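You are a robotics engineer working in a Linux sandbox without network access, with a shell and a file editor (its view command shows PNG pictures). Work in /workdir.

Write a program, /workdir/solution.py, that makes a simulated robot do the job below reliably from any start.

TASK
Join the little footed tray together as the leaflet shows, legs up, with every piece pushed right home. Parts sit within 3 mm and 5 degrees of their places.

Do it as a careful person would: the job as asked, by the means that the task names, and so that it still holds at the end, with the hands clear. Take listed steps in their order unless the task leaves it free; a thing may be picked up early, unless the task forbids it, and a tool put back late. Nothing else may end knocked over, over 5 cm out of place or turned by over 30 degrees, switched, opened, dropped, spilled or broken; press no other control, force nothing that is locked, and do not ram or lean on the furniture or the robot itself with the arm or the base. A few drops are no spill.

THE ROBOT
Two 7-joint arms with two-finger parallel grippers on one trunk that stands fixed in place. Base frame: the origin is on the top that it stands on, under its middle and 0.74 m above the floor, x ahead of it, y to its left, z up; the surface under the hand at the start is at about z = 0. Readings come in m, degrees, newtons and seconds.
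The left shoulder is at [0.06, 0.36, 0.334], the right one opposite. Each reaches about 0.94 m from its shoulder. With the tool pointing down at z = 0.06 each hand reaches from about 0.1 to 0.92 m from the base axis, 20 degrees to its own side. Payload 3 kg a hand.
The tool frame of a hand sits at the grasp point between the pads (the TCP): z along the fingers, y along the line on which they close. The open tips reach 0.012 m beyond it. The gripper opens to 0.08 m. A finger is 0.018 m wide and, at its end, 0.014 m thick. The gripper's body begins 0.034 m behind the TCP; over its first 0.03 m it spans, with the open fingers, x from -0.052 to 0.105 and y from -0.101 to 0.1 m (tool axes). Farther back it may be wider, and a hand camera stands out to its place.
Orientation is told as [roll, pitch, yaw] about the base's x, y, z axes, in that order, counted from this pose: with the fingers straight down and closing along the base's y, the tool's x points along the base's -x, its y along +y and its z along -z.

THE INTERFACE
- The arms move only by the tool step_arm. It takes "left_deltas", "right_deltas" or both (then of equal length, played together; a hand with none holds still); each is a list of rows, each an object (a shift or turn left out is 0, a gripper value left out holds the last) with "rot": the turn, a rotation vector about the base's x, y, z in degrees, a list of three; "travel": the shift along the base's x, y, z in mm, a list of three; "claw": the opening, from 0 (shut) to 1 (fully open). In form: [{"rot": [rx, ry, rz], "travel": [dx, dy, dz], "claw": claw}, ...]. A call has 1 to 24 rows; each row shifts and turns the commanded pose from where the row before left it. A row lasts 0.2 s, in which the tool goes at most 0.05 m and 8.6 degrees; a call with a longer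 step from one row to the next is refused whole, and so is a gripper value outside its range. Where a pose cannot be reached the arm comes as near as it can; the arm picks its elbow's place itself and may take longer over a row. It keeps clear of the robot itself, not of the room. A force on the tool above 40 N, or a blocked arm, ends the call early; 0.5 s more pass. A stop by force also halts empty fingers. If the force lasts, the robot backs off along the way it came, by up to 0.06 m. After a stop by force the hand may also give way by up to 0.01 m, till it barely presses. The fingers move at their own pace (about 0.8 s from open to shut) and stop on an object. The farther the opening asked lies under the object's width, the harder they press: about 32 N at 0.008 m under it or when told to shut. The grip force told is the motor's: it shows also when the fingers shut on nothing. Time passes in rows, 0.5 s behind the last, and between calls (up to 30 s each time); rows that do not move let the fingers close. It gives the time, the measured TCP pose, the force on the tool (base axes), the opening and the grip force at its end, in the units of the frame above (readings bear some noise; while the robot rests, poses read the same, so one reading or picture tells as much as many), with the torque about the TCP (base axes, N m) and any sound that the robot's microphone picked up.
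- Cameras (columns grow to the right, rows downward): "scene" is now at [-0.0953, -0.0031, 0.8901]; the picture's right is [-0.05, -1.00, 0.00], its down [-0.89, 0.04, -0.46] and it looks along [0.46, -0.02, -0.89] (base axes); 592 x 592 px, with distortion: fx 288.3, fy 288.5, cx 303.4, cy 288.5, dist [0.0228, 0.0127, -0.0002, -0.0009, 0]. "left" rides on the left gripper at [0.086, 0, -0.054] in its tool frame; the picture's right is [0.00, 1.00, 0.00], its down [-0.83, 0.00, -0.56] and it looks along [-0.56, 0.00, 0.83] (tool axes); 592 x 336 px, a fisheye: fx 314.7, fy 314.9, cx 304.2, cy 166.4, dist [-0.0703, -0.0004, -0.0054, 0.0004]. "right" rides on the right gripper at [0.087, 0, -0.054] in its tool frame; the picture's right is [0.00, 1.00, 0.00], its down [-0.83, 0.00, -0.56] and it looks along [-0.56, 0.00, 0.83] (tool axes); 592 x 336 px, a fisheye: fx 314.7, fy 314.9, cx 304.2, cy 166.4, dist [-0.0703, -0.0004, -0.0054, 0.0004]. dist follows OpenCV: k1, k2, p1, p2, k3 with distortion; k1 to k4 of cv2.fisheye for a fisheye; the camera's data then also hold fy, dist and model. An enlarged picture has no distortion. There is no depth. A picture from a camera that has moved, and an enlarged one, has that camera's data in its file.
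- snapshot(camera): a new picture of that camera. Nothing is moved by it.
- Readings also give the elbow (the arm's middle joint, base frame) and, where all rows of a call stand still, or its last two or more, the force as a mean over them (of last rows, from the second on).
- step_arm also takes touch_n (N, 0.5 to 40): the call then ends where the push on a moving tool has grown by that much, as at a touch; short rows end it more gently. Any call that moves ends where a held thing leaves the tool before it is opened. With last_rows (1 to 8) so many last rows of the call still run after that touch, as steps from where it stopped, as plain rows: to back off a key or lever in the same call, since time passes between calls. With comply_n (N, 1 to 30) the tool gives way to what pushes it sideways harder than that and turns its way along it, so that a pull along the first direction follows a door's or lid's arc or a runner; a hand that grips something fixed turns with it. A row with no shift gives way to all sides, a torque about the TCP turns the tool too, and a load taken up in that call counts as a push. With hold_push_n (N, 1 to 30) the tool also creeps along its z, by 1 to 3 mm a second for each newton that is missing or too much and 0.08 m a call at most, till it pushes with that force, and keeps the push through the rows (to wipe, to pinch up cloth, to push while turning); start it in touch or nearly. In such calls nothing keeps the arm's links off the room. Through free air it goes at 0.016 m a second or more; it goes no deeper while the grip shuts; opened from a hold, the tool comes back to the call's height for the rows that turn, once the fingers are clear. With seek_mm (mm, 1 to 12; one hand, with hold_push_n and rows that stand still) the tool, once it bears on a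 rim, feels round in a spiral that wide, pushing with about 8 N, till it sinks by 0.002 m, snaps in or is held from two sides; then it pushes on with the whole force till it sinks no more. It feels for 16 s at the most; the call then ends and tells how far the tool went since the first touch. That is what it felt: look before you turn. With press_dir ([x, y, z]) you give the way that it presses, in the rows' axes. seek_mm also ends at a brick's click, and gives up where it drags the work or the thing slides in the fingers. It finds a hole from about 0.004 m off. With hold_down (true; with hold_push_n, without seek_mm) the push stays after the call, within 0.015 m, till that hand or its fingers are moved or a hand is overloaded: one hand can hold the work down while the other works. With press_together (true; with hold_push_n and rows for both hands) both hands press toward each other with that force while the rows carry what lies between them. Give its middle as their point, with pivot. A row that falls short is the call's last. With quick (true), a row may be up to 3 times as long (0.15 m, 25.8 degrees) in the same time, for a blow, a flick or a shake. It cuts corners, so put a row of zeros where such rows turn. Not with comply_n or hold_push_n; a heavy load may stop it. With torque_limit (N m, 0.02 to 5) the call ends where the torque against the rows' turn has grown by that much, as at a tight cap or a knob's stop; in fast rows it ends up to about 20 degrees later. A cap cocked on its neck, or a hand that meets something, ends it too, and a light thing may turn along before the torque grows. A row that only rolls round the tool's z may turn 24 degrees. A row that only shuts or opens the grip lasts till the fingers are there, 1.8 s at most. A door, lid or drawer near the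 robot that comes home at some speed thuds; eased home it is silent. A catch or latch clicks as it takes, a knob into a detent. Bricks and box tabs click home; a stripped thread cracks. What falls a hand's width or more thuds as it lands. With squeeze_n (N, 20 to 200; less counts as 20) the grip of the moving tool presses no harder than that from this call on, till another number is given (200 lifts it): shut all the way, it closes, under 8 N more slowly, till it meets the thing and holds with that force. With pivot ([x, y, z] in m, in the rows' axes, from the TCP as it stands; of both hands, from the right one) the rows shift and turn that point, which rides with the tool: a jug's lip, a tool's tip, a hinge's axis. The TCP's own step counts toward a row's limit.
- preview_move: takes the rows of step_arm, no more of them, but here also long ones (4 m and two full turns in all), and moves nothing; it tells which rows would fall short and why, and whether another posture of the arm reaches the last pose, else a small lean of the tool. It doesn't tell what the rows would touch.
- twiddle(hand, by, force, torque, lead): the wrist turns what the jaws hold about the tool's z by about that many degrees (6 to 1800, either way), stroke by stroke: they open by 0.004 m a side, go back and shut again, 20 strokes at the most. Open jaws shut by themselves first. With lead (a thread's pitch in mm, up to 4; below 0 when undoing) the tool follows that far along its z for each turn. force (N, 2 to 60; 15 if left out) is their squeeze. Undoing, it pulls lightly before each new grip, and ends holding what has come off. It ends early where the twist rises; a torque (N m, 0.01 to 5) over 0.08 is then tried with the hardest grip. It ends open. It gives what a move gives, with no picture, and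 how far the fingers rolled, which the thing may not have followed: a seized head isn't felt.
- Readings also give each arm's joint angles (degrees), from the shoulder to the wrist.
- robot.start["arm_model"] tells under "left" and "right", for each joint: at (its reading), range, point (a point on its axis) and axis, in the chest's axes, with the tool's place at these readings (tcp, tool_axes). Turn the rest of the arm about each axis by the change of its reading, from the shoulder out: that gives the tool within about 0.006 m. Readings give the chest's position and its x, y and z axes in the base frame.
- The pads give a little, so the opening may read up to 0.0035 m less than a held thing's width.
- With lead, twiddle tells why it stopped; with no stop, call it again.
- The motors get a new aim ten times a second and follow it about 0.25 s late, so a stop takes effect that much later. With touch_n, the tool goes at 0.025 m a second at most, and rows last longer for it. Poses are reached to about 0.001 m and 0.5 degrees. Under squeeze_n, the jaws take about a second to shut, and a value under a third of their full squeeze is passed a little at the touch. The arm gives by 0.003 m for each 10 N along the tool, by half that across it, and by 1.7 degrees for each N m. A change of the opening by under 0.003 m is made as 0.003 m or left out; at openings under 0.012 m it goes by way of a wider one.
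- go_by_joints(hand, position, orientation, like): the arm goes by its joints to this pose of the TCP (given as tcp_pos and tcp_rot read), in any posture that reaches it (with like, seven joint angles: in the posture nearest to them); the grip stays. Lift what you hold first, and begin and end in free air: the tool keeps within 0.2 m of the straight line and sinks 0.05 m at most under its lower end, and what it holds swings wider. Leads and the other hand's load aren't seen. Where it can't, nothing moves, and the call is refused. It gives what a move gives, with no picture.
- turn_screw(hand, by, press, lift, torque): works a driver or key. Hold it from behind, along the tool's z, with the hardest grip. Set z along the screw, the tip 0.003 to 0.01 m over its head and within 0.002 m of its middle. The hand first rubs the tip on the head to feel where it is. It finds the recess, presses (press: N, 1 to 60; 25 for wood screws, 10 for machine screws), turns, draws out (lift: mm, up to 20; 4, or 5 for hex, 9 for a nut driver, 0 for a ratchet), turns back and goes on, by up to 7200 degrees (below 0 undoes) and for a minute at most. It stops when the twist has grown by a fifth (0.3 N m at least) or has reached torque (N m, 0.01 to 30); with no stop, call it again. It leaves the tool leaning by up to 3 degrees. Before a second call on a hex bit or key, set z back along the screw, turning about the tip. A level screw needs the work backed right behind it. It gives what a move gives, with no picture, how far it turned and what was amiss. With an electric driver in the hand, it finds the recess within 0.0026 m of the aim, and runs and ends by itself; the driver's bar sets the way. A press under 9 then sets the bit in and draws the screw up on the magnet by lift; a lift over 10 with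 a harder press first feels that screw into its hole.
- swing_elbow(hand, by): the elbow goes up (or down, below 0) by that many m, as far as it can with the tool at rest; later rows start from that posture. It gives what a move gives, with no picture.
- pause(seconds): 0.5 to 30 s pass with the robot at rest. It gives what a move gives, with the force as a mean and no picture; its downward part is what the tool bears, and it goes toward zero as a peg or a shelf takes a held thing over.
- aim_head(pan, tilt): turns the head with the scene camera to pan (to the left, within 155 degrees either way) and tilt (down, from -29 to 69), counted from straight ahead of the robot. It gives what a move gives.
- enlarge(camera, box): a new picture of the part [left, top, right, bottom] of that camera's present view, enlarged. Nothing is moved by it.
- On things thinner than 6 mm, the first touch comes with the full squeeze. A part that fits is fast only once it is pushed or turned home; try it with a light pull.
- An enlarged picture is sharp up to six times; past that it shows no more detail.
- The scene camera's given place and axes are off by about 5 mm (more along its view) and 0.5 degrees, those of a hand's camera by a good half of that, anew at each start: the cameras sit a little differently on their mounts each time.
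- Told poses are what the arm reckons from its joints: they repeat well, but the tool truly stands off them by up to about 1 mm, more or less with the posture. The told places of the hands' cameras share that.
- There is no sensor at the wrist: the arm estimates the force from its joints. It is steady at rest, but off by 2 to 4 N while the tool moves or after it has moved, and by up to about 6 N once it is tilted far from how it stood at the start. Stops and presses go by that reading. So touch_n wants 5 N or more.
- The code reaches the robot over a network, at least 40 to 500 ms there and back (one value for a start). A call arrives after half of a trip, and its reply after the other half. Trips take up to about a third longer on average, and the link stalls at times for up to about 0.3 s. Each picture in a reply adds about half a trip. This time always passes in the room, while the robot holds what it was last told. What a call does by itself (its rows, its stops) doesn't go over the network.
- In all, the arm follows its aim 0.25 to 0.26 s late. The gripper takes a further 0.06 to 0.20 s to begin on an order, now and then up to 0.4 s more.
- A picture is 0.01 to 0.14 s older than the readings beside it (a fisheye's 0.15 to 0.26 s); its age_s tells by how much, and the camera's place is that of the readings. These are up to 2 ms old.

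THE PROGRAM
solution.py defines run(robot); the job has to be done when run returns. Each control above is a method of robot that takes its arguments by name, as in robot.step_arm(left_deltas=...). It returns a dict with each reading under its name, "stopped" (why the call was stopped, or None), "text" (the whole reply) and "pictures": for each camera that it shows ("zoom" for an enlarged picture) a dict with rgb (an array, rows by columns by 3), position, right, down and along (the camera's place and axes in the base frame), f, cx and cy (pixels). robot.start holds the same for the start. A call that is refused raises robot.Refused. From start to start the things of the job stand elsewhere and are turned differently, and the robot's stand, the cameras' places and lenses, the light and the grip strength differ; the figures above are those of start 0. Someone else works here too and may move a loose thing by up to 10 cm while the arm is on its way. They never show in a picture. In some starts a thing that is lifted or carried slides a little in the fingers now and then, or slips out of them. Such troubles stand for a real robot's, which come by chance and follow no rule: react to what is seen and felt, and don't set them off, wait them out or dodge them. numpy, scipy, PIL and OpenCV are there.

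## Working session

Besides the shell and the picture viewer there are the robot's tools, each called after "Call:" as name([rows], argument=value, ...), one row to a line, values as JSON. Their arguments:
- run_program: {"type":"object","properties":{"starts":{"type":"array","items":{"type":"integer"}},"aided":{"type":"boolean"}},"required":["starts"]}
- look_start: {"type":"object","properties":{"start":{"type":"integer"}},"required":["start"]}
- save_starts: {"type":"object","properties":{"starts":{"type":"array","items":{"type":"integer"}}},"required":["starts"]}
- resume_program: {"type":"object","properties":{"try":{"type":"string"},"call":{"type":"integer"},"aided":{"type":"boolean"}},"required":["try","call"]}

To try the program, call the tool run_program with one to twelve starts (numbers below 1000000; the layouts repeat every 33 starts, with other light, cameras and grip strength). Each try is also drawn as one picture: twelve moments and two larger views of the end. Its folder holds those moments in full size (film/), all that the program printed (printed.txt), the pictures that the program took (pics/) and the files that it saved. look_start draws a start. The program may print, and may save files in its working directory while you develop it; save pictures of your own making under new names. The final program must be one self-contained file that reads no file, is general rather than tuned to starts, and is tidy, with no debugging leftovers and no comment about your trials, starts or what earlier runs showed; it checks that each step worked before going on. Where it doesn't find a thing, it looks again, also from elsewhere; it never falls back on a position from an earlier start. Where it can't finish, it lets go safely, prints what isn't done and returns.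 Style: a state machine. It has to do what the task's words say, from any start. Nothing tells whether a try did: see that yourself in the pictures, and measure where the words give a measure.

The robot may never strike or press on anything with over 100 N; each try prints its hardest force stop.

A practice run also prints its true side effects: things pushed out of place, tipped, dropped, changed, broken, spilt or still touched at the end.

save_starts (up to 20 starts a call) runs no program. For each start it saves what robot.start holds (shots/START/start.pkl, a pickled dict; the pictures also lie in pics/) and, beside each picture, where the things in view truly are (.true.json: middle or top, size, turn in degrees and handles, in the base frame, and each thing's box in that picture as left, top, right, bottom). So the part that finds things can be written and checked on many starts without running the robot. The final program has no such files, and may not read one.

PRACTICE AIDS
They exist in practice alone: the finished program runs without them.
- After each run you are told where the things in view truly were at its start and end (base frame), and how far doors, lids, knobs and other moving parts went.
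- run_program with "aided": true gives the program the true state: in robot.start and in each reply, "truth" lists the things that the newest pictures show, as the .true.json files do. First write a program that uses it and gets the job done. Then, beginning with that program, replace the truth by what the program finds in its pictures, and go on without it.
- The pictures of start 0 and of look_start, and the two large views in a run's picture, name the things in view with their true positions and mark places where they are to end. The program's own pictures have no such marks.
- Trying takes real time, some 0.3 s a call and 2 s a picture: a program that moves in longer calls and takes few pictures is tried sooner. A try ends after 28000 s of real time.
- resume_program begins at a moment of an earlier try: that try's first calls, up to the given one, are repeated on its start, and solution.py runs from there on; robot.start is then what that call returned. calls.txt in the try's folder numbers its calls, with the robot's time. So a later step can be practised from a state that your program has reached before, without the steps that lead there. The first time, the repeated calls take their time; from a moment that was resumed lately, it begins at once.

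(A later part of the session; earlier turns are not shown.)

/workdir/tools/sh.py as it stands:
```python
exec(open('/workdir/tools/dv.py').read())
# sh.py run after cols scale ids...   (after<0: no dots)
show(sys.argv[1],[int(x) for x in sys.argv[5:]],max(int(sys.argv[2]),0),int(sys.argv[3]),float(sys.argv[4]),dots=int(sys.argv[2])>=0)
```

Call:
run_program(starts=[28,29,30,31,32,33,34,35], aided=true)

```text
start 28: the program ran to its end; ended at 1203 s after 695 calls; force stops 0; side effects: none; picture: runs/025_start28/film.png
truly, at the start (base frame, m): footed tray panel middle [0.553, -0.065, 0.01], turned 8.0 degrees; square leg middle [0.566, -0.268, 0.07], turned 83.0 degrees; square leg middle [0.553, 0.135, 0.07], turned 89.0 degrees; square leg middle [0.541, -0.467, 0.07], turned 83.0 degrees; square leg middle [0.556, 0.335, 0.07], turned 89.0 degrees; long apron middle [0.606, -0.374, 0.028], turned 83.0 degrees; short apron middle [0.663, -0.381, 0.028], turned 83.0 degrees; long stretcher middle [0.497, -0.36, 0.022], turned 83.0 degrees; foot runner middle [0.421, -0.295, 0.015], turned 57.0 degrees; long apron middle [0.607, 0.234, 0.028], turned 89.0 degrees; short apron middle [0.664, 0.233, 0.028], turned 89.0 degrees; long stretcher middle [0.497, 0.236, 0.022], turned 89.0 degrees; foot runner middle [0.411, 0.322, 0.015], turned -106.0 degrees; first footed tray board middle [0.552, -0.367, 0.009], turned 83.0 degrees; second footed tray board middle [0.552, 0.235, 0.009], turned 89.0 degrees
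truly, at the end (base frame, m): footed tray panel middle [0.553, -0.066, 0.01], turned 8.0 degrees; square leg middle [0.665, -0.12, 0.072], turned 98.0 degrees; square leg middle [0.442, -0.011, 0.072], turned 98.0 degrees; square leg middle [0.461, -0.149, 0.072], turned 98.0 degrees; square leg middle [0.646, 0.018, 0.072], turned 98.0 degrees; long apron middle [0.564, -0.135, 0.032], turned 8.0 degrees; short apron middle [0.656, -0.051, 0.032], turned 98.0 degrees; long stretcher middle [0.564, -0.135, 0.081], turned 8.0 degrees; foot runner middle [0.656, -0.051, 0.127], turned 98.0 degrees; long apron middle [0.543, 0.004, 0.032], turned -172.0 degrees; short apron middle [0.452, -0.08, 0.032], turned 98.0 degrees; long stretcher middle [0.544, 0.004, 0.081], turned 8.0 degrees; foot runner middle [0.451, -0.08, 0.127], turned -82.0 degrees
Setback: the right arm was stopped: test drop of a long apron.
Setback: the left arm was stopped: test drop of a long apron.
Setback: the left arm was stopped: test drop of a short apron.
The tray is joined.
92 heard: thud
279 heard: thud

start 29: the program ran to its end; ended at 1219 s after 702 calls; force stops 0; side effects: none; picture: runs/025_start29/film.png
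truly, at the start (base frame, m): footed tray panel middle [0.471, 0.028, 0.01], turned 80.0 degrees; square leg middle [0.485, -0.199, 0.07], turned 98.0 degrees; square leg middle [0.504, 0.246, 0.07], turned 92.0 degrees; square leg middle [0.514, -0.397, 0.07], turned 98.0 degrees; square leg middle [0.496, 0.445, 0.07], turned 92.0 degrees; long apron middle [0.552, -0.29, 0.028], turned 98.0 degrees; short apron middle [0.608, -0.282, 0.028], turned 98.0 degrees; long stretcher middle [0.443, -0.306, 0.022], turned 98.0 degrees; foot runner middle [0.39, -0.308, 0.023], turned -83.0 degrees; long apron middle [0.553, 0.348, 0.028], turned 92.0 degrees; short apron middle [0.61, 0.35, 0.028], turned 92.0 degrees; long stretcher middle [0.443, 0.343, 0.022], turned 92.0 degrees; foot runner middle [0.37, 0.332, 0.021], turned -73.0 degrees; first footed tray board middle [0.497, -0.298, 0.009], turned 98.0 degrees; second footed tray board middle [0.498, 0.345, 0.009], turned 92.0 degrees
truly, at the end (base frame, m): footed tray panel middle [0.471, 0.028, 0.01], turned 80.0 degrees; square leg middle [0.385, -0.061, 0.072], turned 80.0 degrees; square leg middle [0.559, 0.118, 0.072], turned 80.0 degrees; square leg middle [0.523, -0.085, 0.072], turned 80.0 degrees; square leg middle [0.421, 0.142, 0.072], turned 80.0 degrees; long apron middle [0.54, 0.016, 0.032], turned 80.0 degrees; short apron middle [0.49, 0.13, 0.032], turned 170.0 degrees; long stretcher middle [0.541, 0.016, 0.081], turned 80.0 degrees; foot runner middle [0.454, -0.073, 0.127], turned -10.0 degrees; long apron middle [0.403, 0.04, 0.032], turned 80.0 degrees; short apron middle [0.454, -0.073, 0.032], turned 170.0 degrees; long stretcher middle [0.403, 0.04, 0.081], turned 80.0 degrees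; foot runner middle [0.49, 0.13, 0.127], turned -10.0 degrees
Setback: the right arm was stopped: test drop of a long apron.
Setback: the left arm was stopped: stopped in row 20 (left hand): the held thing left the 
Setback: the left arm was stopped: test drop of a long apron.
Setback: the left arm was stopped: test drop of a stretcher.
The tray is joined.
146 heard: thud
271 heard: thud

start 30: the program ran to its end; ended at 1298 s after 702 calls; force stops 0; side effects: none; picture: runs/025_start30/film.png
truly, at the start (base frame, m): footed tray panel middle [0.58, 0.067, 0.01], turned -168.0 degrees; square leg middle [0.592, -0.121, 0.07], turned 88.0 degrees; square leg middle [0.554, 0.25, 0.07], turned 89.0 degrees; square leg middle [0.584, -0.321, 0.07], turned 88.0 degrees; square leg middle [0.557, 0.45, 0.07], turned 89.0 degrees; long apron middle [0.641, -0.223, 0.028], turned 88.0 degrees; short apron middle [0.698, -0.225, 0.028], turned 88.0 degrees; long stretcher middle [0.531, -0.219, 0.022], turned 88.0 degrees; foot runner middle [0.47, -0.216, 0.023], turned 88.0 degrees; long apron middle [0.608, 0.35, 0.028], turned 89.0 degrees; short apron middle [0.665, 0.349, 0.028], turned 89.0 degrees; long stretcher middle [0.498, 0.351, 0.022], turned 89.0 degrees; foot runner middle [0.4, 0.313, 0.012], turned 95.0 degrees; first footed tray board middle [0.586, -0.221, 0.009], turned 88.0 degrees; second footed tray board middle [0.553, 0.35, 0.009], turned 89.0 degrees
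truly, at the end (base frame, m): footed tray panel middle [0.58, 0.067, 0.01], turned -168.0 degrees; square leg middle [0.696, 0.02, 0.072], turned 102.0 degrees; square leg middle [0.465, 0.114, 0.072], turned 102.0 degrees; square leg middle [0.494, -0.023, 0.072], turned 12.0 degrees; square leg middle [0.666, 0.156, 0.072], turned 102.0 degrees; long apron middle [0.595, -0.002, 0.032], turned -168.0 degrees; short apron middle [0.479, 0.045, 0.032], turned 102.0 degrees; long stretcher middle [0.595, -0.002, 0.081], turned 12.0 degrees; foot runner middle [0.681, 0.088, 0.127], turned 102.0 degrees; long apron middle [0.566, 0.135, 0.032], turned -168.0 degrees; short apron middle [0.681, 0.088, 0.032], turned 102.0 degrees; long stretcher middle [0.566, 0.135, 0.081], turned -168.0 degrees; foot runner middle [0.48, 0.046, 0.127], turned 102.0 degrees
Setback: the left arm was stopped: test drop of a short apron.
Setback: the right arm was stopped: test drop of a short apron.
Setback: the right arm was stopped: test drop of a leg.
Setback: the stretcher does not come up freely.
The tray is joined.
684 heard: thud

start 31: the program ran to its end; ended at 2450 s after 1366 calls; force stops 0; side effects: none; picture: runs/025_start31/film.png
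truly, at the start (base frame, m): footed tray panel middle [0.549, 0.024, 0.01], turned 88.0 degrees; square leg middle [0.562, -0.179, 0.07], turned 87.0 degrees; square leg middle [0.562, 0.242, 0.07], turned 94.0 degrees; square leg middle [0.551, -0.378, 0.07], turned 87.0 degrees; square leg middle [0.548, 0.441, 0.07], turned 94.0 degrees; long apron middle [0.609, -0.281, 0.028], turned 87.0 degrees; short apron middle [0.666, -0.284, 0.028], turned 87.0 degrees; long stretcher middle [0.499, -0.275, 0.022], turned 87.0 degrees; foot runner middle [0.387, -0.275, 0.007], turned -98.0 degrees; long apron middle [0.608, 0.345, 0.028], turned 94.0 degrees; short apron middle [0.664, 0.349, 0.028], turned 94.0 degrees; long stretcher middle [0.498, 0.337, 0.022], turned 94.0 degrees; foot runner middle [0.436, 0.46, 0.016], turned -80.0 degrees; first footed tray board middle [0.554, -0.278, 0.009], turned 87.0 degrees; second footed tray board middle [0.553, 0.341, 0.009], turned 94.0 degrees; footed tray leaflet middle [0.223, 0.01, 0.133], turned 76.0 degrees
truly, at the end (base frame, m): footed tray panel middle [0.549, 0.024, 0.01], turned 88.0 degrees; square leg middle [0.616, -0.08, 0.072], turned 88.0 degrees; square leg middle [0.48, 0.184, 0.011], turned -90.0 degrees; square leg middle [0.476, -0.077, 0.072], turned -92.0 degrees; square leg middle [0.623, 0.125, 0.072], turned -2.0 degrees; long apron middle [0.619, 0.023, 0.032], turned 88.0 degrees; short apron middle [0.552, 0.128, 0.032], turned -2.0 degrees; long stretcher middle [0.499, -0.276, 0.022], turned 87.0 degrees; foot runner middle [0.387, -0.275, 0.007], turned -98.0 degrees; long apron middle [0.479, 0.027, 0.032], turned 88.0 degrees; short apron middle [0.546, -0.078, 0.032], turned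 178.0 degrees; long stretcher middle [0.493, 0.337, 0.022], turned 99.0 degrees; foot runner middle [0.436, 0.461, 0.016], turned -80.0 degrees
Setback: the left arm was stopped: stopped in row 9 (left hand): the held thing left the t
Setback: the right arm was stopped: test drop of a long apron.
Setback: the right arm was stopped: test drop of a leg.
Setback: the left arm was stopped: test drop of a leg.
Setback: no hand can take a leg.
Not joined: 1 x leg, 2 x stretcher, 2 x foot runner
176 heard: thud
291 heard: thud

start 32: the program ran to its end; ended at 1064 s after 621 calls; force stops 0; side effects: none; picture: runs/025_start32/film.png
truly, at the start (base frame, m): footed tray panel middle [0.573, 0.068, 0.01], turned 30.0 degrees; square leg middle [0.583, -0.153, 0.07], turned 88.0 degrees; square leg middle [0.552, 0.302, 0.07], turned 90.0 degrees; square leg middle [0.575, -0.353, 0.07], turned 88.0 degrees; square leg middle [0.553, 0.502, 0.07], turned 90.0 degrees; long apron middle [0.632, -0.255, 0.028], turned 88.0 degrees; short apron middle [0.689, -0.257, 0.028], turned 88.0 degrees; long stretcher middle [0.522, -0.251, 0.022], turned 88.0 degrees; foot runner middle [0.461, -0.248, 0.023], turned 88.0 degrees; long apron middle [0.606, 0.402, 0.028], turned 90.0 degrees; short apron middle [0.663, 0.402, 0.028], turned 90.0 degrees; long stretcher middle [0.496, 0.403, 0.022], turned 90.0 degrees; foot runner middle [0.408, 0.377, 0.017], turned -105.0 degrees; first footed tray board middle [0.577, -0.253, 0.009], turned 88.0 degrees; second footed tray board middle [0.551, 0.402, 0.009], turned 90.0 degrees; footed tray leaflet middle [0.212, 0.064, 0.133], turned 83.0 degrees
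truly, at the end (base frame, m): footed tray panel middle [0.574, 0.068, 0.01], turned 30.0 degrees; square leg middle [0.45, 0.077, 0.072], turned 120.0 degrees; square leg middle [0.698, 0.059, 0.072], turned 120.0 degrees; square leg middle [0.52, -0.044, 0.072], turned 120.0 degrees; square leg middle [0.628, 0.18, 0.072], turned 120.0 degrees; long apron middle [0.609, 0.008, 0.032], turned 30.0 degrees; short apron middle [0.484, 0.017, 0.032], turned 120.0 degrees; long stretcher middle [0.609, 0.008, 0.081], turned 30.0 degrees; foot runner middle [0.485, 0.017, 0.127], turned 120.0 degrees; long apron middle [0.539, 0.129, 0.032], turned 30.0 degrees; short apron middle [0.663, 0.12, 0.032], turned 120.0 degrees; long stretcher middle [0.539, 0.129, 0.081], turned 30.0 degrees; foot runner middle [0.663, 0.12, 0.127], turned -60.0 degrees
Setback: the right arm was stopped: test drop of a long apron.
Setback: the left arm was stopped: test drop of a short apron.
Setback: the right arm was stopped: test drop of a stretcher.
The tray is joined.
296 heard: thud

start 33: the program ran to its end; ended at 1193 s after 697 calls; force stops 0; side effects: none; picture: runs/025_start33/film.png
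truly, at the start (base frame, m): footed tray panel middle [0.533, -0.062, 0.01], turned 89.0 degrees; square leg middle [0.578, -0.252, 0.07], turned 91.0 degrees; square leg middle [0.549, 0.153, 0.07], turned 84.0 degrees; square leg middle [0.582, -0.452, 0.07], turned 91.0 degrees; square leg middle [0.572, 0.352, 0.07], turned 84.0 degrees; long apron middle [0.633, -0.352, 0.028], turned 91.0 degrees; short apron middle [0.69, -0.351, 0.028], turned 91.0 degrees; long stretcher middle [0.523, -0.353, 0.022], turned 91.0 degrees; foot runner middle [0.41, -0.354, 0.007], turned -96.0 degrees; long apron middle [0.613, 0.247, 0.028], turned 84.0 degrees; short apron middle [0.67, 0.241, 0.028], turned 84.0 degrees; long stretcher middle [0.504, 0.259, 0.022], turned 84.0 degrees; foot runner middle [0.415, 0.306, 0.014], turned 78.0 degrees; first footed tray board middle [0.578, -0.352, 0.009], turned 91.0 degrees; second footed tray board middle [0.559, 0.253, 0.009], turned 84.0 degrees; footed tray leaflet middle [0.192, 0.046, 0.133], turned 95.0 degrees
truly, at the end (base frame, m): footed tray panel middle [0.533, -0.063, 0.01], turned 89.0 degrees; square leg middle [0.601, -0.167, 0.072], turned 89.0 degrees; square leg middle [0.465, 0.041, 0.072], turned 89.0 degrees; square leg middle [0.461, -0.164, 0.072], turned 88.0 degrees; square leg middle [0.605, 0.039, 0.072], turned 89.0 degrees; long apron middle [0.603, -0.064, 0.032], turned 89.0 degrees; short apron middle [0.531, -0.166, 0.032], turned -1.0 degrees; long stretcher middle [0.603, -0.064, 0.081], turned 89.0 degrees; foot runner middle [0.531, -0.166, 0.127], turned 179.0 degrees; long apron middle [0.463, -0.061, 0.032], turned 89.0 degrees; short apron middle [0.535, 0.04, 0.032],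 turned 179.0 degrees; long stretcher middle [0.463, -0.061, 0.081], turned 89.0 degrees; foot runner middle [0.535, 0.04, 0.127], turned -1.0 degrees
Setback: the left arm was stopped: test drop of a leg.
Setback: the leg is not where it was.
Setback: the right arm was stopped: test drop of a leg.
Setback: the right arm was stopped: test drop of a leg.
The tray is joined.
830 heard: thud

start 34: the program ran to its end; ended at 455 s after 268 calls; force stops 0; side effects: sb long0 is still touched; picture: runs/025_start34/film.png
truly, at the start (base frame, m): footed tray panel middle [0.614, 0.039, 0.01], turned -102.0 degrees; square leg middle [0.581, -0.165, 0.07], turned 90.0 degrees; square leg middle [0.564, 0.251, 0.07], turned 93.0 degrees; square leg middle [0.582, -0.365, 0.07], turned 90.0 degrees; square leg middle [0.553, 0.451, 0.07], turned 93.0 degrees; long apron middle [0.635, -0.265, 0.028], turned 90.0 degrees; short apron middle [0.692, -0.265, 0.028], turned 90.0 degrees; long stretcher middle [0.525, -0.265, 0.022], turned 90.0 degrees; foot runner middle [0.426, -0.263, 0.013], turned 82.0 degrees; long apron middle [0.612, 0.354, 0.028], turned 93.0 degrees; short apron middle [0.669, 0.357, 0.028], turned 93.0 degrees; long stretcher middle [0.502, 0.348, 0.022], turned 93.0 degrees; foot runner middle [0.436, 0.465, 0.016], turned -75.0 degrees; first footed tray board middle [0.58, -0.265, 0.009], turned 90.0 degrees; second footed tray board middle [0.557, 0.351, 0.009], turned 93.0 degrees; footed tray leaflet middle [0.259, -0.026, 0.133], turned 87.0 degrees
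truly, at the end (base frame, m): footed tray panel middle [0.614, 0.039, 0.01], turned -102.0 degrees; square leg middle [0.579, -0.22, 0.069], turned 80.0 degrees; square leg middle [0.564, 0.251, 0.07], turned 93.0 degrees; square leg middle [0.582, -0.365, 0.07], turned 90.0 degrees; square leg middle [0.553, 0.451, 0.07], turned 93.0 degrees; long apron middle [0.572, -0.087, 0.231], turned 175.0 degrees; short apron middle [0.695, -0.264, 0.028], turned 90.0 degrees; long stretcher middle [0.524, -0.265, 0.022], turned 90.0 degrees; foot runner middle [0.426, -0.264, 0.013], turned 82.0 degrees; long apron middle [0.546, 0.054, 0.032], turned 78.0 degrees; short apron middle [0.669, 0.357, 0.028], turned 93.0 degrees; long stretcher middle [0.502, 0.348, 0.022], turned 93.0 degrees; foot runner middle [0.436, 0.465, 0.016], turned -75.0 degrees; first footed tray board middle [0.579, -0.265, 0.009], turned 90.0 degrees; footed tray leaflet middle [0.259, -0.026, 0.133], turned 87.0 degrees
Setback: the right arm was stopped: test drop of a long apron.
Setback: there is no spot for the long apron.
Setback: there is no spot for the long apron.
Setback: there is no spot for the long apron.
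Setback: there is no spot for the long apron.
Not joined: 1 x long apron, 2 x short apron, 4 x leg, 2 x stretcher, 2 x foot runner
92 heard: thud

start 35: the program ran to its end; ended at 1264 s after 683 calls; force stops 0; side effects: none; picture: runs/025_start35/film.png
truly, at the start (base frame, m): footed tray panel middle [0.531, 0.025, 0.01], turned 7.0 degrees; square leg middle [0.569, -0.151, 0.07], turned 92.0 degrees; square leg middle [0.574, 0.212, 0.07], turned 96.0 degrees; square leg middle [0.577, -0.351, 0.07], turned 92.0 degrees; square leg middle [0.555, 0.411, 0.07], turned 96.0 degrees; long apron middle [0.626, -0.249, 0.028], turned 92.0 degrees; short apron middle [0.683, -0.246, 0.028], turned 92.0 degrees; long stretcher middle [0.516, -0.253, 0.022], turned 92.0 degrees; foot runner middle [0.455, -0.255, 0.023], turned 92.0 degrees; long apron middle [0.617, 0.316, 0.028], turned 96.0 degrees; short apron middle [0.674, 0.322, 0.028], turned 96.0 degrees; long stretcher middle [0.508, 0.306, 0.022], turned 96.0 degrees; foot runner middle [0.412, 0.267, 0.011], turned -85.0 degrees; first footed tray board middle [0.571, -0.251, 0.009], turned 92.0 degrees; second footed tray board middle [0.562, 0.311, 0.009], turned 96.0 degrees; footed tray leaflet middle [0.24, 0.131, 0.133], turned 95.0 degrees
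truly, at the end (base frame, m): footed tray panel middle [0.531, 0.026, 0.01], turned 7.0 degrees; square leg middle [0.642, -0.031, 0.072], turned 97.0 degrees; square leg middle [0.42, 0.082, 0.072], turned 97.0 degrees; square leg middle [0.438, -0.056, 0.072], turned 97.0 degrees; square leg middle [0.624, 0.108, 0.072], turned -173.0 degrees; long apron middle [0.522, 0.095, 0.032], turned 7.0 degrees; short apron middle [0.429, 0.013, 0.032], turned 97.0 degrees; long stretcher middle [0.54, -0.043, 0.081], turned 7.0 degrees; foot runner middle [0.428, 0.013, 0.127], turned 97.0 degrees; long apron middle [0.54, -0.044, 0.032], turned -173.0 degrees; short apron middle [0.633, 0.039, 0.032], turned 97.0 degrees; long stretcher middle [0.522, 0.096, 0.081], turned -173.0 degrees; foot runner middle [0.634, 0.039, 0.127], turned -83.0 degrees
Setback: the right arm was stopped: test drop of a long apron.
Setback: the short apron is not where it was.
Setback: the left arm was stopped: test drop of a leg.
Setback: the left arm was stopped: test drop of a foot runner.
The tray is joined.
108 heard: thud
1102 heard: thud
```

```bash
cd /workdir && grep -n -v "^   track\|^   misfit\|^      off" runs/025_start34/log.txt | sed -n '/DROP/,$p' | cut -c1-200 | head -90
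```

```text
78:DROP long apron [ 612.2 -115.6  200.4] [-179.7   -0.1  -96. ] gap 0.0
79:Setback: the right arm was stopped: test drop of a long apron.
80:[recover] t=96 cpu=21 
81:    r [ 611.8 -115.8  249.9] [-0.3  0.  84. ] F[ 0.6 -0.8  1.6] gap 0.0 j[ 48  16 -26] 
82:[search] t=98 cpu=21 
83:   pic 13 right
84:   pic 14 right
85:   pic 15 right
100:   hunt long apron q 0.72 [ 665.8 -217.9   17.9] [75.  -0.1 87.9] 2.4s
109:[choose] t=112 cpu=27 
110:    straighten right [-58.8, -23.4, 0.8, 129.9, 0.2, 73.5, 0.0] None
111:[approach] t=126 cpu=27 left long apron cost 0.00 open 28 place 0
112:   pic 16 left
115:   hunt long apron q 0.56 [612.  351.5  26.7] [ -0.1   0.9 -86.8] 1.0s
116:[grasp] t=132 cpu=28 
117:    l [611.1 367.7 155.7] [  0.1  -0.2 -86.8] F[-2.3  0.3 -0.7] gap 28.3 j[-24  17  23] 
118:    l [611.7 367.8  32.9] [  0.1  -0.2 -86.8] F[-0.2  0.3 -1. ] gap 28.3 j[-19  33  16] 
119:    l [611.7 367.8  33. ] [  0.1  -0.2 -86.8] F[-0.3  0.3 -1.1] gap 8.0 j[-19  33  16] 
120:    l [611.1 367.7  52.8] [  0.1  -0.2 -86.8] F[-0.7  1.2 -2.1] gap 8.0 j[-20  30  17] 
121:[carry] t=143 cpu=28 
122:[line_up] t=148 cpu=28 
123:   pic 17 left
126:   pic 18 scene
129:[insert] t=149 cpu=28 
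130:    l [549.2  67.8 154.8] [   0.3    0.  -102.1] F[-1.5  0.  -4.2] gap 8.0 j[-1 21 32] 
132:    l [549.3  67.5  57.2] [   0.3    0.  -102.1] F[ 0.1  0.7 -1.4] gap 8.0 j[ 3 34 26] 
134:    l [549.1  67.4  47.6] [   0.3    0.  -102.1] F[ 1.8  0.2 -2.1] gap 8.0 j[ 4 35 25] 
136:    l [549.2  67.5  47.6] [   0.3    0.  -102.1] F[ 1.8  0.4 -2.2] gap 8.0 j[ 4 35 25] 
138:    l [549.1  67.6  37. ] [   0.2    0.  -102.1] F[-2.8  1.   2.3] gap 8.0 j[ 4 36 24] 
140:   height left -0.0
141:[press] t=159 cpu=28 
142:[release] t=160 cpu=28 
143:    l [548.6  67.9  70.4] [   0.3   -0.1 -102.1] F[-1.5  0.3 -2.7] gap 22.0 j[ 2 32 27] 
144:   pic 19 left
147:   pic 20 scene
151:Joined a long apron.
152:[choose] t=167 cpu=29 
153:[inspect] t=167 cpu=29 
154:   pic 21 left
155:   pic 22 left
156:   pic 23 left
168:   hunt short apron q 0.58 [668.5 357.1  26.9] [  0.7  -0.3 -86.1] 2.0s
179:   hunt leg q 0.34 [ 581.6 -161.4   73.6] [ 81.3 -82.2 105.6] 2.2s
184:[choose] t=181 cpu=36 
185:[approach] t=199 cpu=39 right leg cost 0.00 open 36 place None
186:   pic 24 right
189:[grasp] t=205 cpu=39 
190:    r [ 581.5 -164.8  174.4] [ 0.   0.  89.9] F[ 0.5 -1.6 -1.2] gap 36.0 j[-14  17  34] 
191:    r [ 580.8 -165.1  105.1] [ 0.   0.  89.9] F[ 0.5 -0.4  0.6] gap 36.0 j[-10  26  29] 
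192:    r [ 580.8 -165.1  105.2] [ 0.   0.  90.4] F[ 0.8 -0.4  0.6] gap 16.0 j[-10  26  29] 
193:    r [ 580.9 -164.5  124.5] [ 0.   0.  90.5] F[ 0.5 -1.9 -1.1] gap 16.0 j[-11  23  31] 
194:[carry] t=212 cpu=39 
195:[set_down] t=212 cpu=39 
196:    r [ 579.8 -220.4  103.4] [ 0.2 -0.1 80.4] F[ 2.3 -0.7  3.2] gap 16.0 j[-13  23  27] stopped in row 19 (right hand): the force on the tool changed by as much as was asked; the commanded pose no
197:    r [ 580.  -220.7  138.4] [ 0.2 -0.1 80.4] F[ 2.1 -1.3  1.8] gap 30.0 j[-15  18  29] 
198:[search] t=224 cpu=40 
199:   pic 25 right
200:   pic 26 right
201:   pic 27 right
221:[choose] t=240 cpu=42 
222:[inspect] t=240 cpu=42 
223:    straighten right [-58.9, -23.6, 0.8, 130.2, 0.4, 73.2, -0.4] None
224:   pic 28 left
225:   pic 29 left
226:   pic 30 left
238:   hunt short apron q 0.58 [668.6 357.1  27. ] [  0.7  -0.2 -86.2] 1.9s
249:   hunt leg q 0.57 [ 579.4 -219.4   69. ] [ 10.7 -89.7 159.3] 2.1s
254:[choose] t=266 cpu=49 
255:[approach] t=266 cpu=50 left long apron cost 0.45 open 41 place None
256:   pic 31 left
259:[grasp] t=278 cpu=50 
260:    l [ 655.1 -143.1  155.3] [  4.6 -14.7 -93.5] F[-0.6  0.9 -4.1] gap 40.8 j[17 51 30] 
261:    l [ 664.8 -177.8   26.1] [  4.6 -14.7 -93.6] F[-0.6  2.1 -3. ] gap 40.8 j[25 71 25] 
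262:    l [ 664.7 -177.7   25.6] [  4.6 -14.7 -93.6] F[-0.6  2.1 -3.3] gap 31.5 j[25 71 25] 
263:    l [ 664.6 -177.4   45.6] [  4.6 -14.7 -93.6] F[-0.8 -0.5 -4.5] gap 31.5 j[25 69 26] 
264:[carry] t=288 cpu=50 
265:[hand_over] t=288 cpu=50 
266:   unreachable right [array([552.,  20., 287.,  43.,  14.,  33.]), array([536.,  26., 223.,  44.,   9.,  26.])] [0.2 0.2]
267:   unreachable right [array([558.,  20., 291.,  46.,  11.,  28.]), array([547.,  27., 230.,  47.,   5.,  21.])] [0.2 0.2]
268:   unreachable right [array([554.,  19., 291.,  45.,  14.,  32.]), array([538.,  26., 230.,  46.,   9.,  25.])] [0.2 0.2]
269:   unreachable right [array([546.,  19., 283.,  41.,  19.,  40.]), array([522.,  25., 220.,  43.,  14.,  33.])] [0.2 0.2]
270:   unreachable right [array([500.,  24., 288.,  34., -29., 155.]), array([543.,  29., 225.,  32., -32., 150.])] [0.3 0.3]
271:   unreachable right [array([628.,  34., 291.,  46.,   6.,  22.]), array([623.,  40., 230.,  47.,   1.,  16.])] [0.2 0.2]
272:[set_down] t=288 cpu=50 
273:    l [450.6 138.9  15.3] [   0.2  -14.6 -102.8] F[-0.8  0.  -0.1] gap 31.5 j[-9 30 30] stopped in row 19 (left hand): the force on the tool changed by as much as was asked; the commanded pose now
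274:    l [453.1 147.7  49.5] [   0.2  -14.6 -102.8] F[-0.2  0.2 -3.2] gap 45.5 j[-16  25  37] 
275:[search] t=305 cpu=51 
276:    straighten left [-58.8, -23.4, 0.7, 130.0, 0.1, 73.3, -0.3] None
277:   pic 32 left
278:   pic 33 left
```

```bash
cd /workdir && grep -n -v "^   track\|^   misfit\|^      off" runs/025_start31/log.txt | tac | sed '/DROP/q' | tac | cut -c1-200 | head -60
```

```text
754:DROP leg [554.8 -68.  181.9] [172.3 -57.7 -92. ] gap 0.0
755:Setback: the left arm was stopped: test drop of a leg.
756:[recover] t=837 cpu=73 
757:    l [562.8 -26.5 208.7] [ 7.6 57.7 88. ] F[-1.6  1.1  2.2] gap 0.0 j[-9 28 40] 
758:[search] t=840 cpu=73 
759:   pic 79 right
760:   pic 80 right
761:   pic 81 right
787:   hunt leg q 0.17 [ 660.  -311.5  188.2] [-90.  -24.9 127.9] 2.1s
802:[choose] t=865 cpu=79 
803:[inspect] t=865 cpu=79 
804:   pic 82 left
805:   pic 83 left
806:   pic 84 left
836:   hunt leg q 0.00 [ 548.4 -101.5  162.7] [-85.3 -29.3  79.2] 2.3s
851:[choose] t=898 cpu=85 
852:[sweep] t=898 cpu=85 
853:   pic 85 scene
854:   hunt leg q 0.30 [ 506.6 -107.1   81. ] [-178.8  -56.3  147.5] 1.0s
855:   pic 86 scene
856:   hunt leg q 0.22 [ 508.8 -111.5   82.3] [-84.   62.3 -37.8] 1.4s
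857:   pic 87 scene
858:   hunt leg q 0.28 [ 508.1 -113.6   79.3] [174.2  55.5 -40.1] 1.0s
859:   pic 88 scene
860:   hunt leg q 0.24 [ 540.7 -111.5   58.6] [-168.3  -61.4  106.8] 1.1s
861:   pic 89 scene
862:   hunt leg q 0.29 [ 512.5 -112.1   72.7] [176.9  57.4 -36.5] 1.0s
863:   pic 90 scene
864:   hunt leg q 0.31 [510.1 122.6  88.2] [98.5 12.1 -0. ] 1.1s
865:   pic 91 scene
866:   hunt leg q 0.13 [213.8 118.7  48.3] [-77.3   1.8 -15.3] 1.0s
867:   pic 92 scene
868:   hunt leg q 0.25 [ 698.6 -407.1   68.8] [172.  47. -11.] 1.0s
869:   pic 93 scene
870:   hunt leg q 0.39 [ 292.2 -595.1   29.9] [-124.3    6.    -4. ] 1.0s
871:   pic 94 scene
872:   hunt leg q 0.29 [464.5 385.6  57.6] [124.3  -2.6 -98.1] 1.0s
873:   pic 95 scene
874:   hunt leg q 0.38 [519.6 692.   50.8] [ -8.9  22.4 -68.5] 1.0s
875:[search] t=912 cpu=97 
876:   pic 96 left
877:   pic 97 left
878:   pic 98 left
908:   hunt leg q 0.26 [872.1 -90.1 129.4] [  64.4    4.7 -119. ] 2.1s
923:[choose] t=942 cpu=103 
924:[sweep] t=942 cpu=103 
925:[search] t=942 cpu=103 
926:    straighten left [-59.1, -23.3, 0.8, 129.8, 0.4, 73.6, -0.4] None
927:   pic 99 right
928:   pic 100 right
929:   pic 101 right
947:   hunt leg q 0.30 [ 549.3 -121.4   66.3] [ 159.    72.9 -110.6] 2.1s
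962:[choose] t=977 cpu=108 
963:[sweep] t=977 cpu=108 
964:[search] t=977 cpu=108 
965:   pic 102 left
966:   pic 103 left
967:   pic 104 left
987:   hunt leg q 0.15 [550.6  -1.4 187.2] [  3.6  -7.5 144.4] 2.3s
1002:[choose] t=1006 cpu=113 
```

```bash
cd /workdir && grep -n -v "^   track\|^   misfit\|^      off" runs/025_start34/log.txt | sed -n '/^276:/,$p' | cut -c1-170 | head -50; echo ------; grep -n -v "^   track\|^   misfit\|^      off\|pic " runs/025_start31/log.txt | sed -n '/^1002:/,$p' | cut -c1-150 | head -50
```

```text
276:    straighten left [-58.8, -23.4, 0.7, 130.0, 0.1, 73.3, -0.3] None
277:   pic 32 left
278:   pic 33 left
279:   pic 34 left
293:   hunt leg q 0.30 [560.  249.9  73.3] [-47.1 -88.8   6.4] 2.6s
304:[choose] t=332 cpu=56 
305:[inspect] t=332 cpu=56 
306:   pic 35 left
307:   pic 36 left
308:   pic 37 left
320:   hunt short apron q 0.59 [668.4 357.4  27.4] [  0.8   0.1 -86.1] 2.1s
335:[choose] t=351 cpu=61 
336:    straighten left [-58.3, -23.5, 0.2, 130.0, 0.2, 73.2, -0.3] None
337:[approach] t=366 cpu=62 right long apron cost 1.00 open 53 place None
338:   pic 38 right
341:   hunt long apron q 0.55 [444.6  98.5  11. ] [ -86.2   -3.4 -103.2] 1.1s
342:[grasp] t=374 cpu=63 
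343:    r [449.7 136.4 155.2] [-0.1  0.  77.3] F[ 1.7 -0.2  0.2] gap 53.0 j[13 35 42] 
344:    r [450.2 135.9  14.9] [-0.1  0.  77.3] F[ 1.1 -1.1  0.4] gap 53.0 j[22 50 31] 
345:    r [450.2 135.9  15. ] [-0.1  0.  77.3] F[ 1.3 -1.2  0.4] gap 31.0 j[22 50 31] 
346:    r [449.9 135.6  35.2] [-0.1  0.  77.3] F[0.9 0.6 0.7] gap 31.0 j[20 48 34] 
347:[carry] t=386 cpu=63 
348:[hand_over] t=386 cpu=63 
349:   unreachable left [array([ 479.,  -24.,  292.,  -36.,  -27., -142.]), array([ 521.,  -29.,  229.,  -33.,  -31., -137.])] [0.3 0.3]
350:   pic 39 right
351:   pic 40 left
354:    l [585.8 -85.9 233.6] [ 45.4   0.2 164.1] F[-1.1  0.2 -2.6] gap 27.5 j[ 1 32 37] 
355:    r [ 526.9 -117.6  252.2] [-44.   10.7 174.6] F[2.8 0.2 1.2] gap 45.0 j[-72  60  86] 
356:    straighten right [-59.3, -23.3, 1.0, 129.8, 0.4, 73.7, -0.5] None
357:[carry] t=427 cpu=63 
358:[hand_over] t=427 cpu=63 
359:[set_down] t=427 cpu=63 
360:Setback: there is no spot for the long apron.
361:[recover] t=427 cpu=64 
362:[step_aside] t=427 cpu=64 
363:    l [585.7 -86.  234. ] [ 45.4   0.2 164.1] F[ 0.   0.1 -5. ] gap 8.0 j[ 1 32 37] 
364:   pic 41 scene
367:[carry] t=430 cpu=64 
368:[hand_over] t=430 cpu=64 
369:[set_down] t=430 cpu=64 
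370:Setback: there is no spot for the long apron.
371:[recover] t=430 cpu=65 
372:[step_aside] t=430 cpu=65 
373:    l [585.8 -85.8 234.8] [ 45.4   0.2 164.1] F[-0.7 -0.8 -4.8] gap 8.0 j[ 1 32 37] 
374:   pic 42 scene
377:[carry] t=433 cpu=65 
378:[hand_over] t=433 cpu=65 
379:[set_down] t=433 cpu=65 
380:Setback: there is no spot for the long apron.
381:[recover] t=433 cpu=65 
------
1002:[choose] t=1006 cpu=113 
1003:[sweep] t=1006 cpu=113 
1004:[search] t=1006 cpu=113 
1017:   hunt leg q 0.21 [ 553.4 -159.    74.2] [-78.5  73.5 101. ] 2.1s
1032:[choose] t=1035 cpu=118 
1033:[sweep] t=1035 cpu=118 
1034:[search] t=1035 cpu=118 
1059:   hunt leg q 0.31 [821.8 310.2 177.8] [100.7 -79.9 -46.9] 2.0s
1074:[choose] t=1066 cpu=123 
1075:[sweep] t=1066 cpu=123 
1076:[search] t=1066 cpu=123 
1094:   hunt leg q 0.37 [ 98.4 195.8 102.8] [-35.3   6.5  96.8] 2.2s
1109:[choose] t=1082 cpu=127 
1110:[sweep] t=1082 cpu=127 
1111:[search] t=1082 cpu=127 
1112:    straighten left [-59.4, -23.4, 1.2, 130.0, 0.6, 73.2, -0.4] None
1122:   hunt leg q 0.20 [ 862.6 -616.3  158.4] [-89.4   2.2  -1.8] 1.9s
1138:[choose] t=1108 cpu=131 
1139:[approach] t=1108 cpu=131 right leg cost 0.00 open 36 place 0
1143:   hunt leg q 0.28 [347.6 116.6  30.4] [  57.9    2.  -106.7] 1.0s
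1144:Setback: the leg is not where it was.
1145:[recover] t=1119 cpu=132 
1146:    r [484.7 132.3 230.7] [ 0.   0.  90.4] F[ 2.1  1.  -2.1] gap 80.1 j[30 25 22] 
1147:[search] t=1123 cpu=132 
1148:    straighten right [-57.7, -23.4, -0.3, 130.0, 0.0, 73.3, 0.0] None
1181:   hunt leg q 0.00 [484.4 132.4  75.7] [  33.6  -89.4 -123.3] 2.5s
1196:[choose] t=1149 cpu=138 
1197:[inspect] t=1149 cpu=138 
1230:   hunt leg q 0.40 [552.3 -97.7  45.1] [-61.   34.  -90.9] 2.1s
1245:[choose] t=1169 cpu=145 
1246:[sweep] t=1169 cpu=145 
1247:    straighten left [-58.8, -23.3, 0.7, 129.9, 0.1, 73.4, -0.1] None
1249:   hunt leg q 0.00 [484.4 132.4  75.7] [  33.6  -89.4 -123.3] 1.0s
1251:   hunt leg q 0.30 [ 504.5 -110.2   85.7] [-179.2   56.3  -30.9] 1.0s
1253:   hunt leg q 0.40 [440.   88.1  37.8] [-121.5   15.1   83.1] 1.1s
1255:   hunt leg q 0.28 [ 516.2 -114.4   58.2] [176.2 -39.8 151.4] 1.2s
1257:   hunt leg q 0.12 [222.3 122.6  31.5] [-76.6   1.9 -11.6] 1.3s
1259:   hunt leg q 0.29 [ 519.4 -114.    64. ] [ 86.2  56.2 -36.4] 1.2s
1261:   hunt leg q 0.31 [ 522.1 -121.7   75.1] [-154.2  -68.4  149. ] 1.3s
1263:   hunt leg q 0.22 [417.9 481.3  28.5] [-124.3    7.3  106.6] 1.4s
1265:   hunt leg q 0.27 [384.7 479.2  79. ] [179.2  58.8  14. ] 1.2s
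1267:   hunt leg q 0.08 [ 759.2 -421.4   49.1] [145.   -0.9  -6.6] 1.2s
1269:   hunt leg q 0.35 [ 253.4 -521.5  134.6] [ 32.7  -1.2 175.7] 1.1s
1270:[search] t=1185 cpu=158 
1303:   hunt leg q 0.45 [552.1 -97.9  46. ] [105.1  32.9 -92.2] 2.4s
1318:[choose] t=1217 cpu=165 
1319:[sweep] t=1217 cpu=165 
1320:[search] t=1217 cpu=165 
1321:    straighten left [-59.0, -23.2, 0.9, 129.7, 0.4, 73.7, -0.3] None
1346:   hunt leg q 0.38 [818.5 309.2 195.3] [149.3  71.  179.8] 2.0s
```

```bash
cd /workdir && python tools/sh.py 025_start31 -1 3 0.9 79 80 81 82 83 84 && sed -n '760,850p' runs/025_start31/log.txt | grep -v misfit | cut -c1-120 | grep "leg\|pic\|\[[a-z]" | head -40; sed -n '1112,1138p' runs/025_start31/log.txt | cut -c1-130
```

```text
   pic 80 right
   pic 81 right
   track leg 1 q 0.67 [-0.3  0.   0.1  0.   0.   0. ] sd 0.8
   track leg 1 q 0.67 [-0.3  0.   0.2  0.7  0.2 -0. ] sd 3.0
   track leg 1 q 0.65 [ 0.1  0.7 -0.4  0.   0.  -0. ] sd 0.8
   track leg 1 q 0.66 [ 0.2  0.7 -0.5  0.7  0.3 -0.1] sd 3.0
   hunt leg q 0.17 [ 660.  -311.5  188.2] [-90.  -24.9 127.9] 2.1s
   track leg 1 q 0.10 [ 1.1  0.   0.4 -0.   0.   0. ] sd 0.8
   track leg 1 q 0.09 [ 1.5 -1.7  0.4 -1.9  0.8 -1.5] sd 3.0
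   track leg 1 q 0.15 [-0.4  0.4 -0.6 -0.  -0.  -0. ] sd 0.8
   track leg 1 q 0.19 [-4.2  1.7 -4.1 -1.3 -1.3 -1.9] sd 3.0
   track leg 1 q 0.13 [-0.2 -1.3 -0.6 -0.   0.   0. ] sd 0.8
   track leg 1 q 0.18 [ 2.8 -2.3 -2.9 -1.  -1.1  0.9] sd 3.0
   track leg 1 q 0.14 [ 0.   0.6  0.2  0.   0.  -0.1] sd 0.8
   track leg 1 q 0.14 [-0.7 -4.3  0.5  0.3  0.9  3.7] sd 3.0
   track leg 1 q 0.11 [ 1.3  0.1  0.8  0.   0.  -0. ] sd 0.8
   track leg 1 q 0.14 [ 1.4  2.   1.3  0.5  0.7 -0.6] sd 3.0
   track leg 1 q 0.06 [-0.3  1.9  1.1  0.  -0.  -0. ] sd 0.8
   track leg 1 q 0.08 [ 1.5 -3.4 -3.7 -0.6  0.6 -0.2] sd 3.0
   track leg 1 q 0.04 [-0.3  0.2  0.   0.  -0.  -0. ] sd 0.8
   track leg 1 q 0.05 [-0.4  1.9 -0.5 -1.5 -1.4 -0.4] sd 3.0
[choose] t=865 cpu=79 
[inspect] t=865 cpu=79 
   pic 82 left
   pic 83 left
   pic 84 left
   track leg 1 q 0.71 [-0.4  0.   0.1  0.   0.  -0. ] sd 0.8
   track leg 1 q 0.71 [-0.5  0.1  0.1  0.7  0.  -0.2] sd 3.0
   track leg 1 q 0.71 [-0.1 -0.7  0.1 -0.  -0.  -0. ] sd 0.8
   track leg 1 q 0.71 [-0.1 -0.7  0.2 -0.5 -0.  -0. ] sd 3.0
   hunt leg q 0.00 [ 548.4 -101.5  162.7] [-85.3 -29.3  79.2] 2.3s
   track leg 1 q 0.05 [-0.1 -0.1 -0.   0.  -0.  -0. ] sd 0.8
   track leg 1 q 0.07 [2.7 1.4 0.2 4.  0.5 1. ] sd 3.0
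   track leg 1 q 0.18 [-0.6  1.   0.3 -0.  -0.  -0. ] sd 0.8
   track leg 1 q 0.20 [ 2.6 -3.3 -2.9  0.7 -0.4  1.1] sd 3.0
   track leg 1 q 0.11 [-1.  -0.8  0.2  0.   0.  -0. ] sd 0.8
   track leg 1 q 0.19 [ 1.5 -4.3 -5.2  0.9  1.5 -0.8] sd 3.0
   track leg 1 q 0.14 [-0.   1.4  1.   0.  -0.   0. ] sd 0.8
   track leg 1 q 0.16 [-3.2  1.9  1.4  2.2 -0.5  0.2] sd 3.0
   track leg 1 q 0.05 [-0.9  0.6 -0.3  0.  -0.  -0. ] sd 0.8
    straighten left [-59.4, -23.4, 1.2, 130.0, 0.6, 73.2, -0.4] None
   pic 114 right
   pic 115 right
   pic 116 right
   track board 2 q 0.86 [-0.1  0.4 -0.2 -0.1  0.  -0. ] sd 0.8
   track board 2 q 0.86 [-0.1  0.4 -0.2 -0.1  0.  -0. ] sd 5.0
   track stretcher 1 q 0.84 [-0.1 -0.1  0.   0.   0.  -0. ] sd 0.8
   track stretcher 1 q 0.84 [-0.1 -0.1  0.   0.3  0.1 -0. ] sd 3.0
   track foot runner 1 q 0.91 [ 0.1  0.3 -0.4  0.   0.  -0. ] sd 0.8
   track foot runner 1 q 0.91 [ 0.1  0.3 -0.4  0.6  0.  -0.2] sd 3.0
   hunt leg q 0.20 [ 862.6 -616.3  158.4] [-89.4   2.2  -1.8] 1.9s
   track leg 1 q 0.45 [ 0.5 -0.2 -0.2  0.  -0.   0. ] sd 0.8
   track leg 1 q 0.50 [ 1.1 -0.8 -0.   2.1  0.6  0.5] sd 3.0
   track leg 1 q 0.49 [ 0.1  0.1  0.1  0.   0.  -0. ] sd 0.8
   track leg 1 q 0.59 [ 3.8  1.8  2.   2.1  0.5 -0.4] sd 3.0
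   track leg 1 q 0.32 [-0.   0.5  0.1  0.   0.  -0. ] sd 0.8
   track leg 1 q 0.33 [-0.   0.9  0.1  0.4  0.1 -0.2] sd 3.0
   track leg 1 q 0.18 [ 0.2  0.6  0.3  0.   0.  -0. ] sd 0.8
   track leg 1 q 0.27 [-5.   3.9  0.2  0.5  0.   0.1] sd 3.0
   track leg 1 q 0.06 [ 0.7  1.3  0.1 -0.  -0.  -0. ] sd 0.8
   track leg 1 q 0.09 [ 1.2  2.3 -2.5  0.6  0.  -1. ] sd 3.0
   track leg 1 q 0.20 [ 0.8 -0.6 -0.5 -0.   0.  -0. ] sd 0.8
   track leg 1 q 0.23 [ 1.4 -3.9 -1.6  4.8  0.5  0.5] sd 3.0
   track leg 1 q 0.09 [-0.  -0.2 -0.   0.  -0.   0. ] sd 0.8
   track leg 1 q 0.39 [ 0.7  1.7 -0.1  0.  -0.  -0.7] sd 3.0
   misfit leg xy 4.0 z 3.6..3.9
[choose] t=1108 cpu=131 
```

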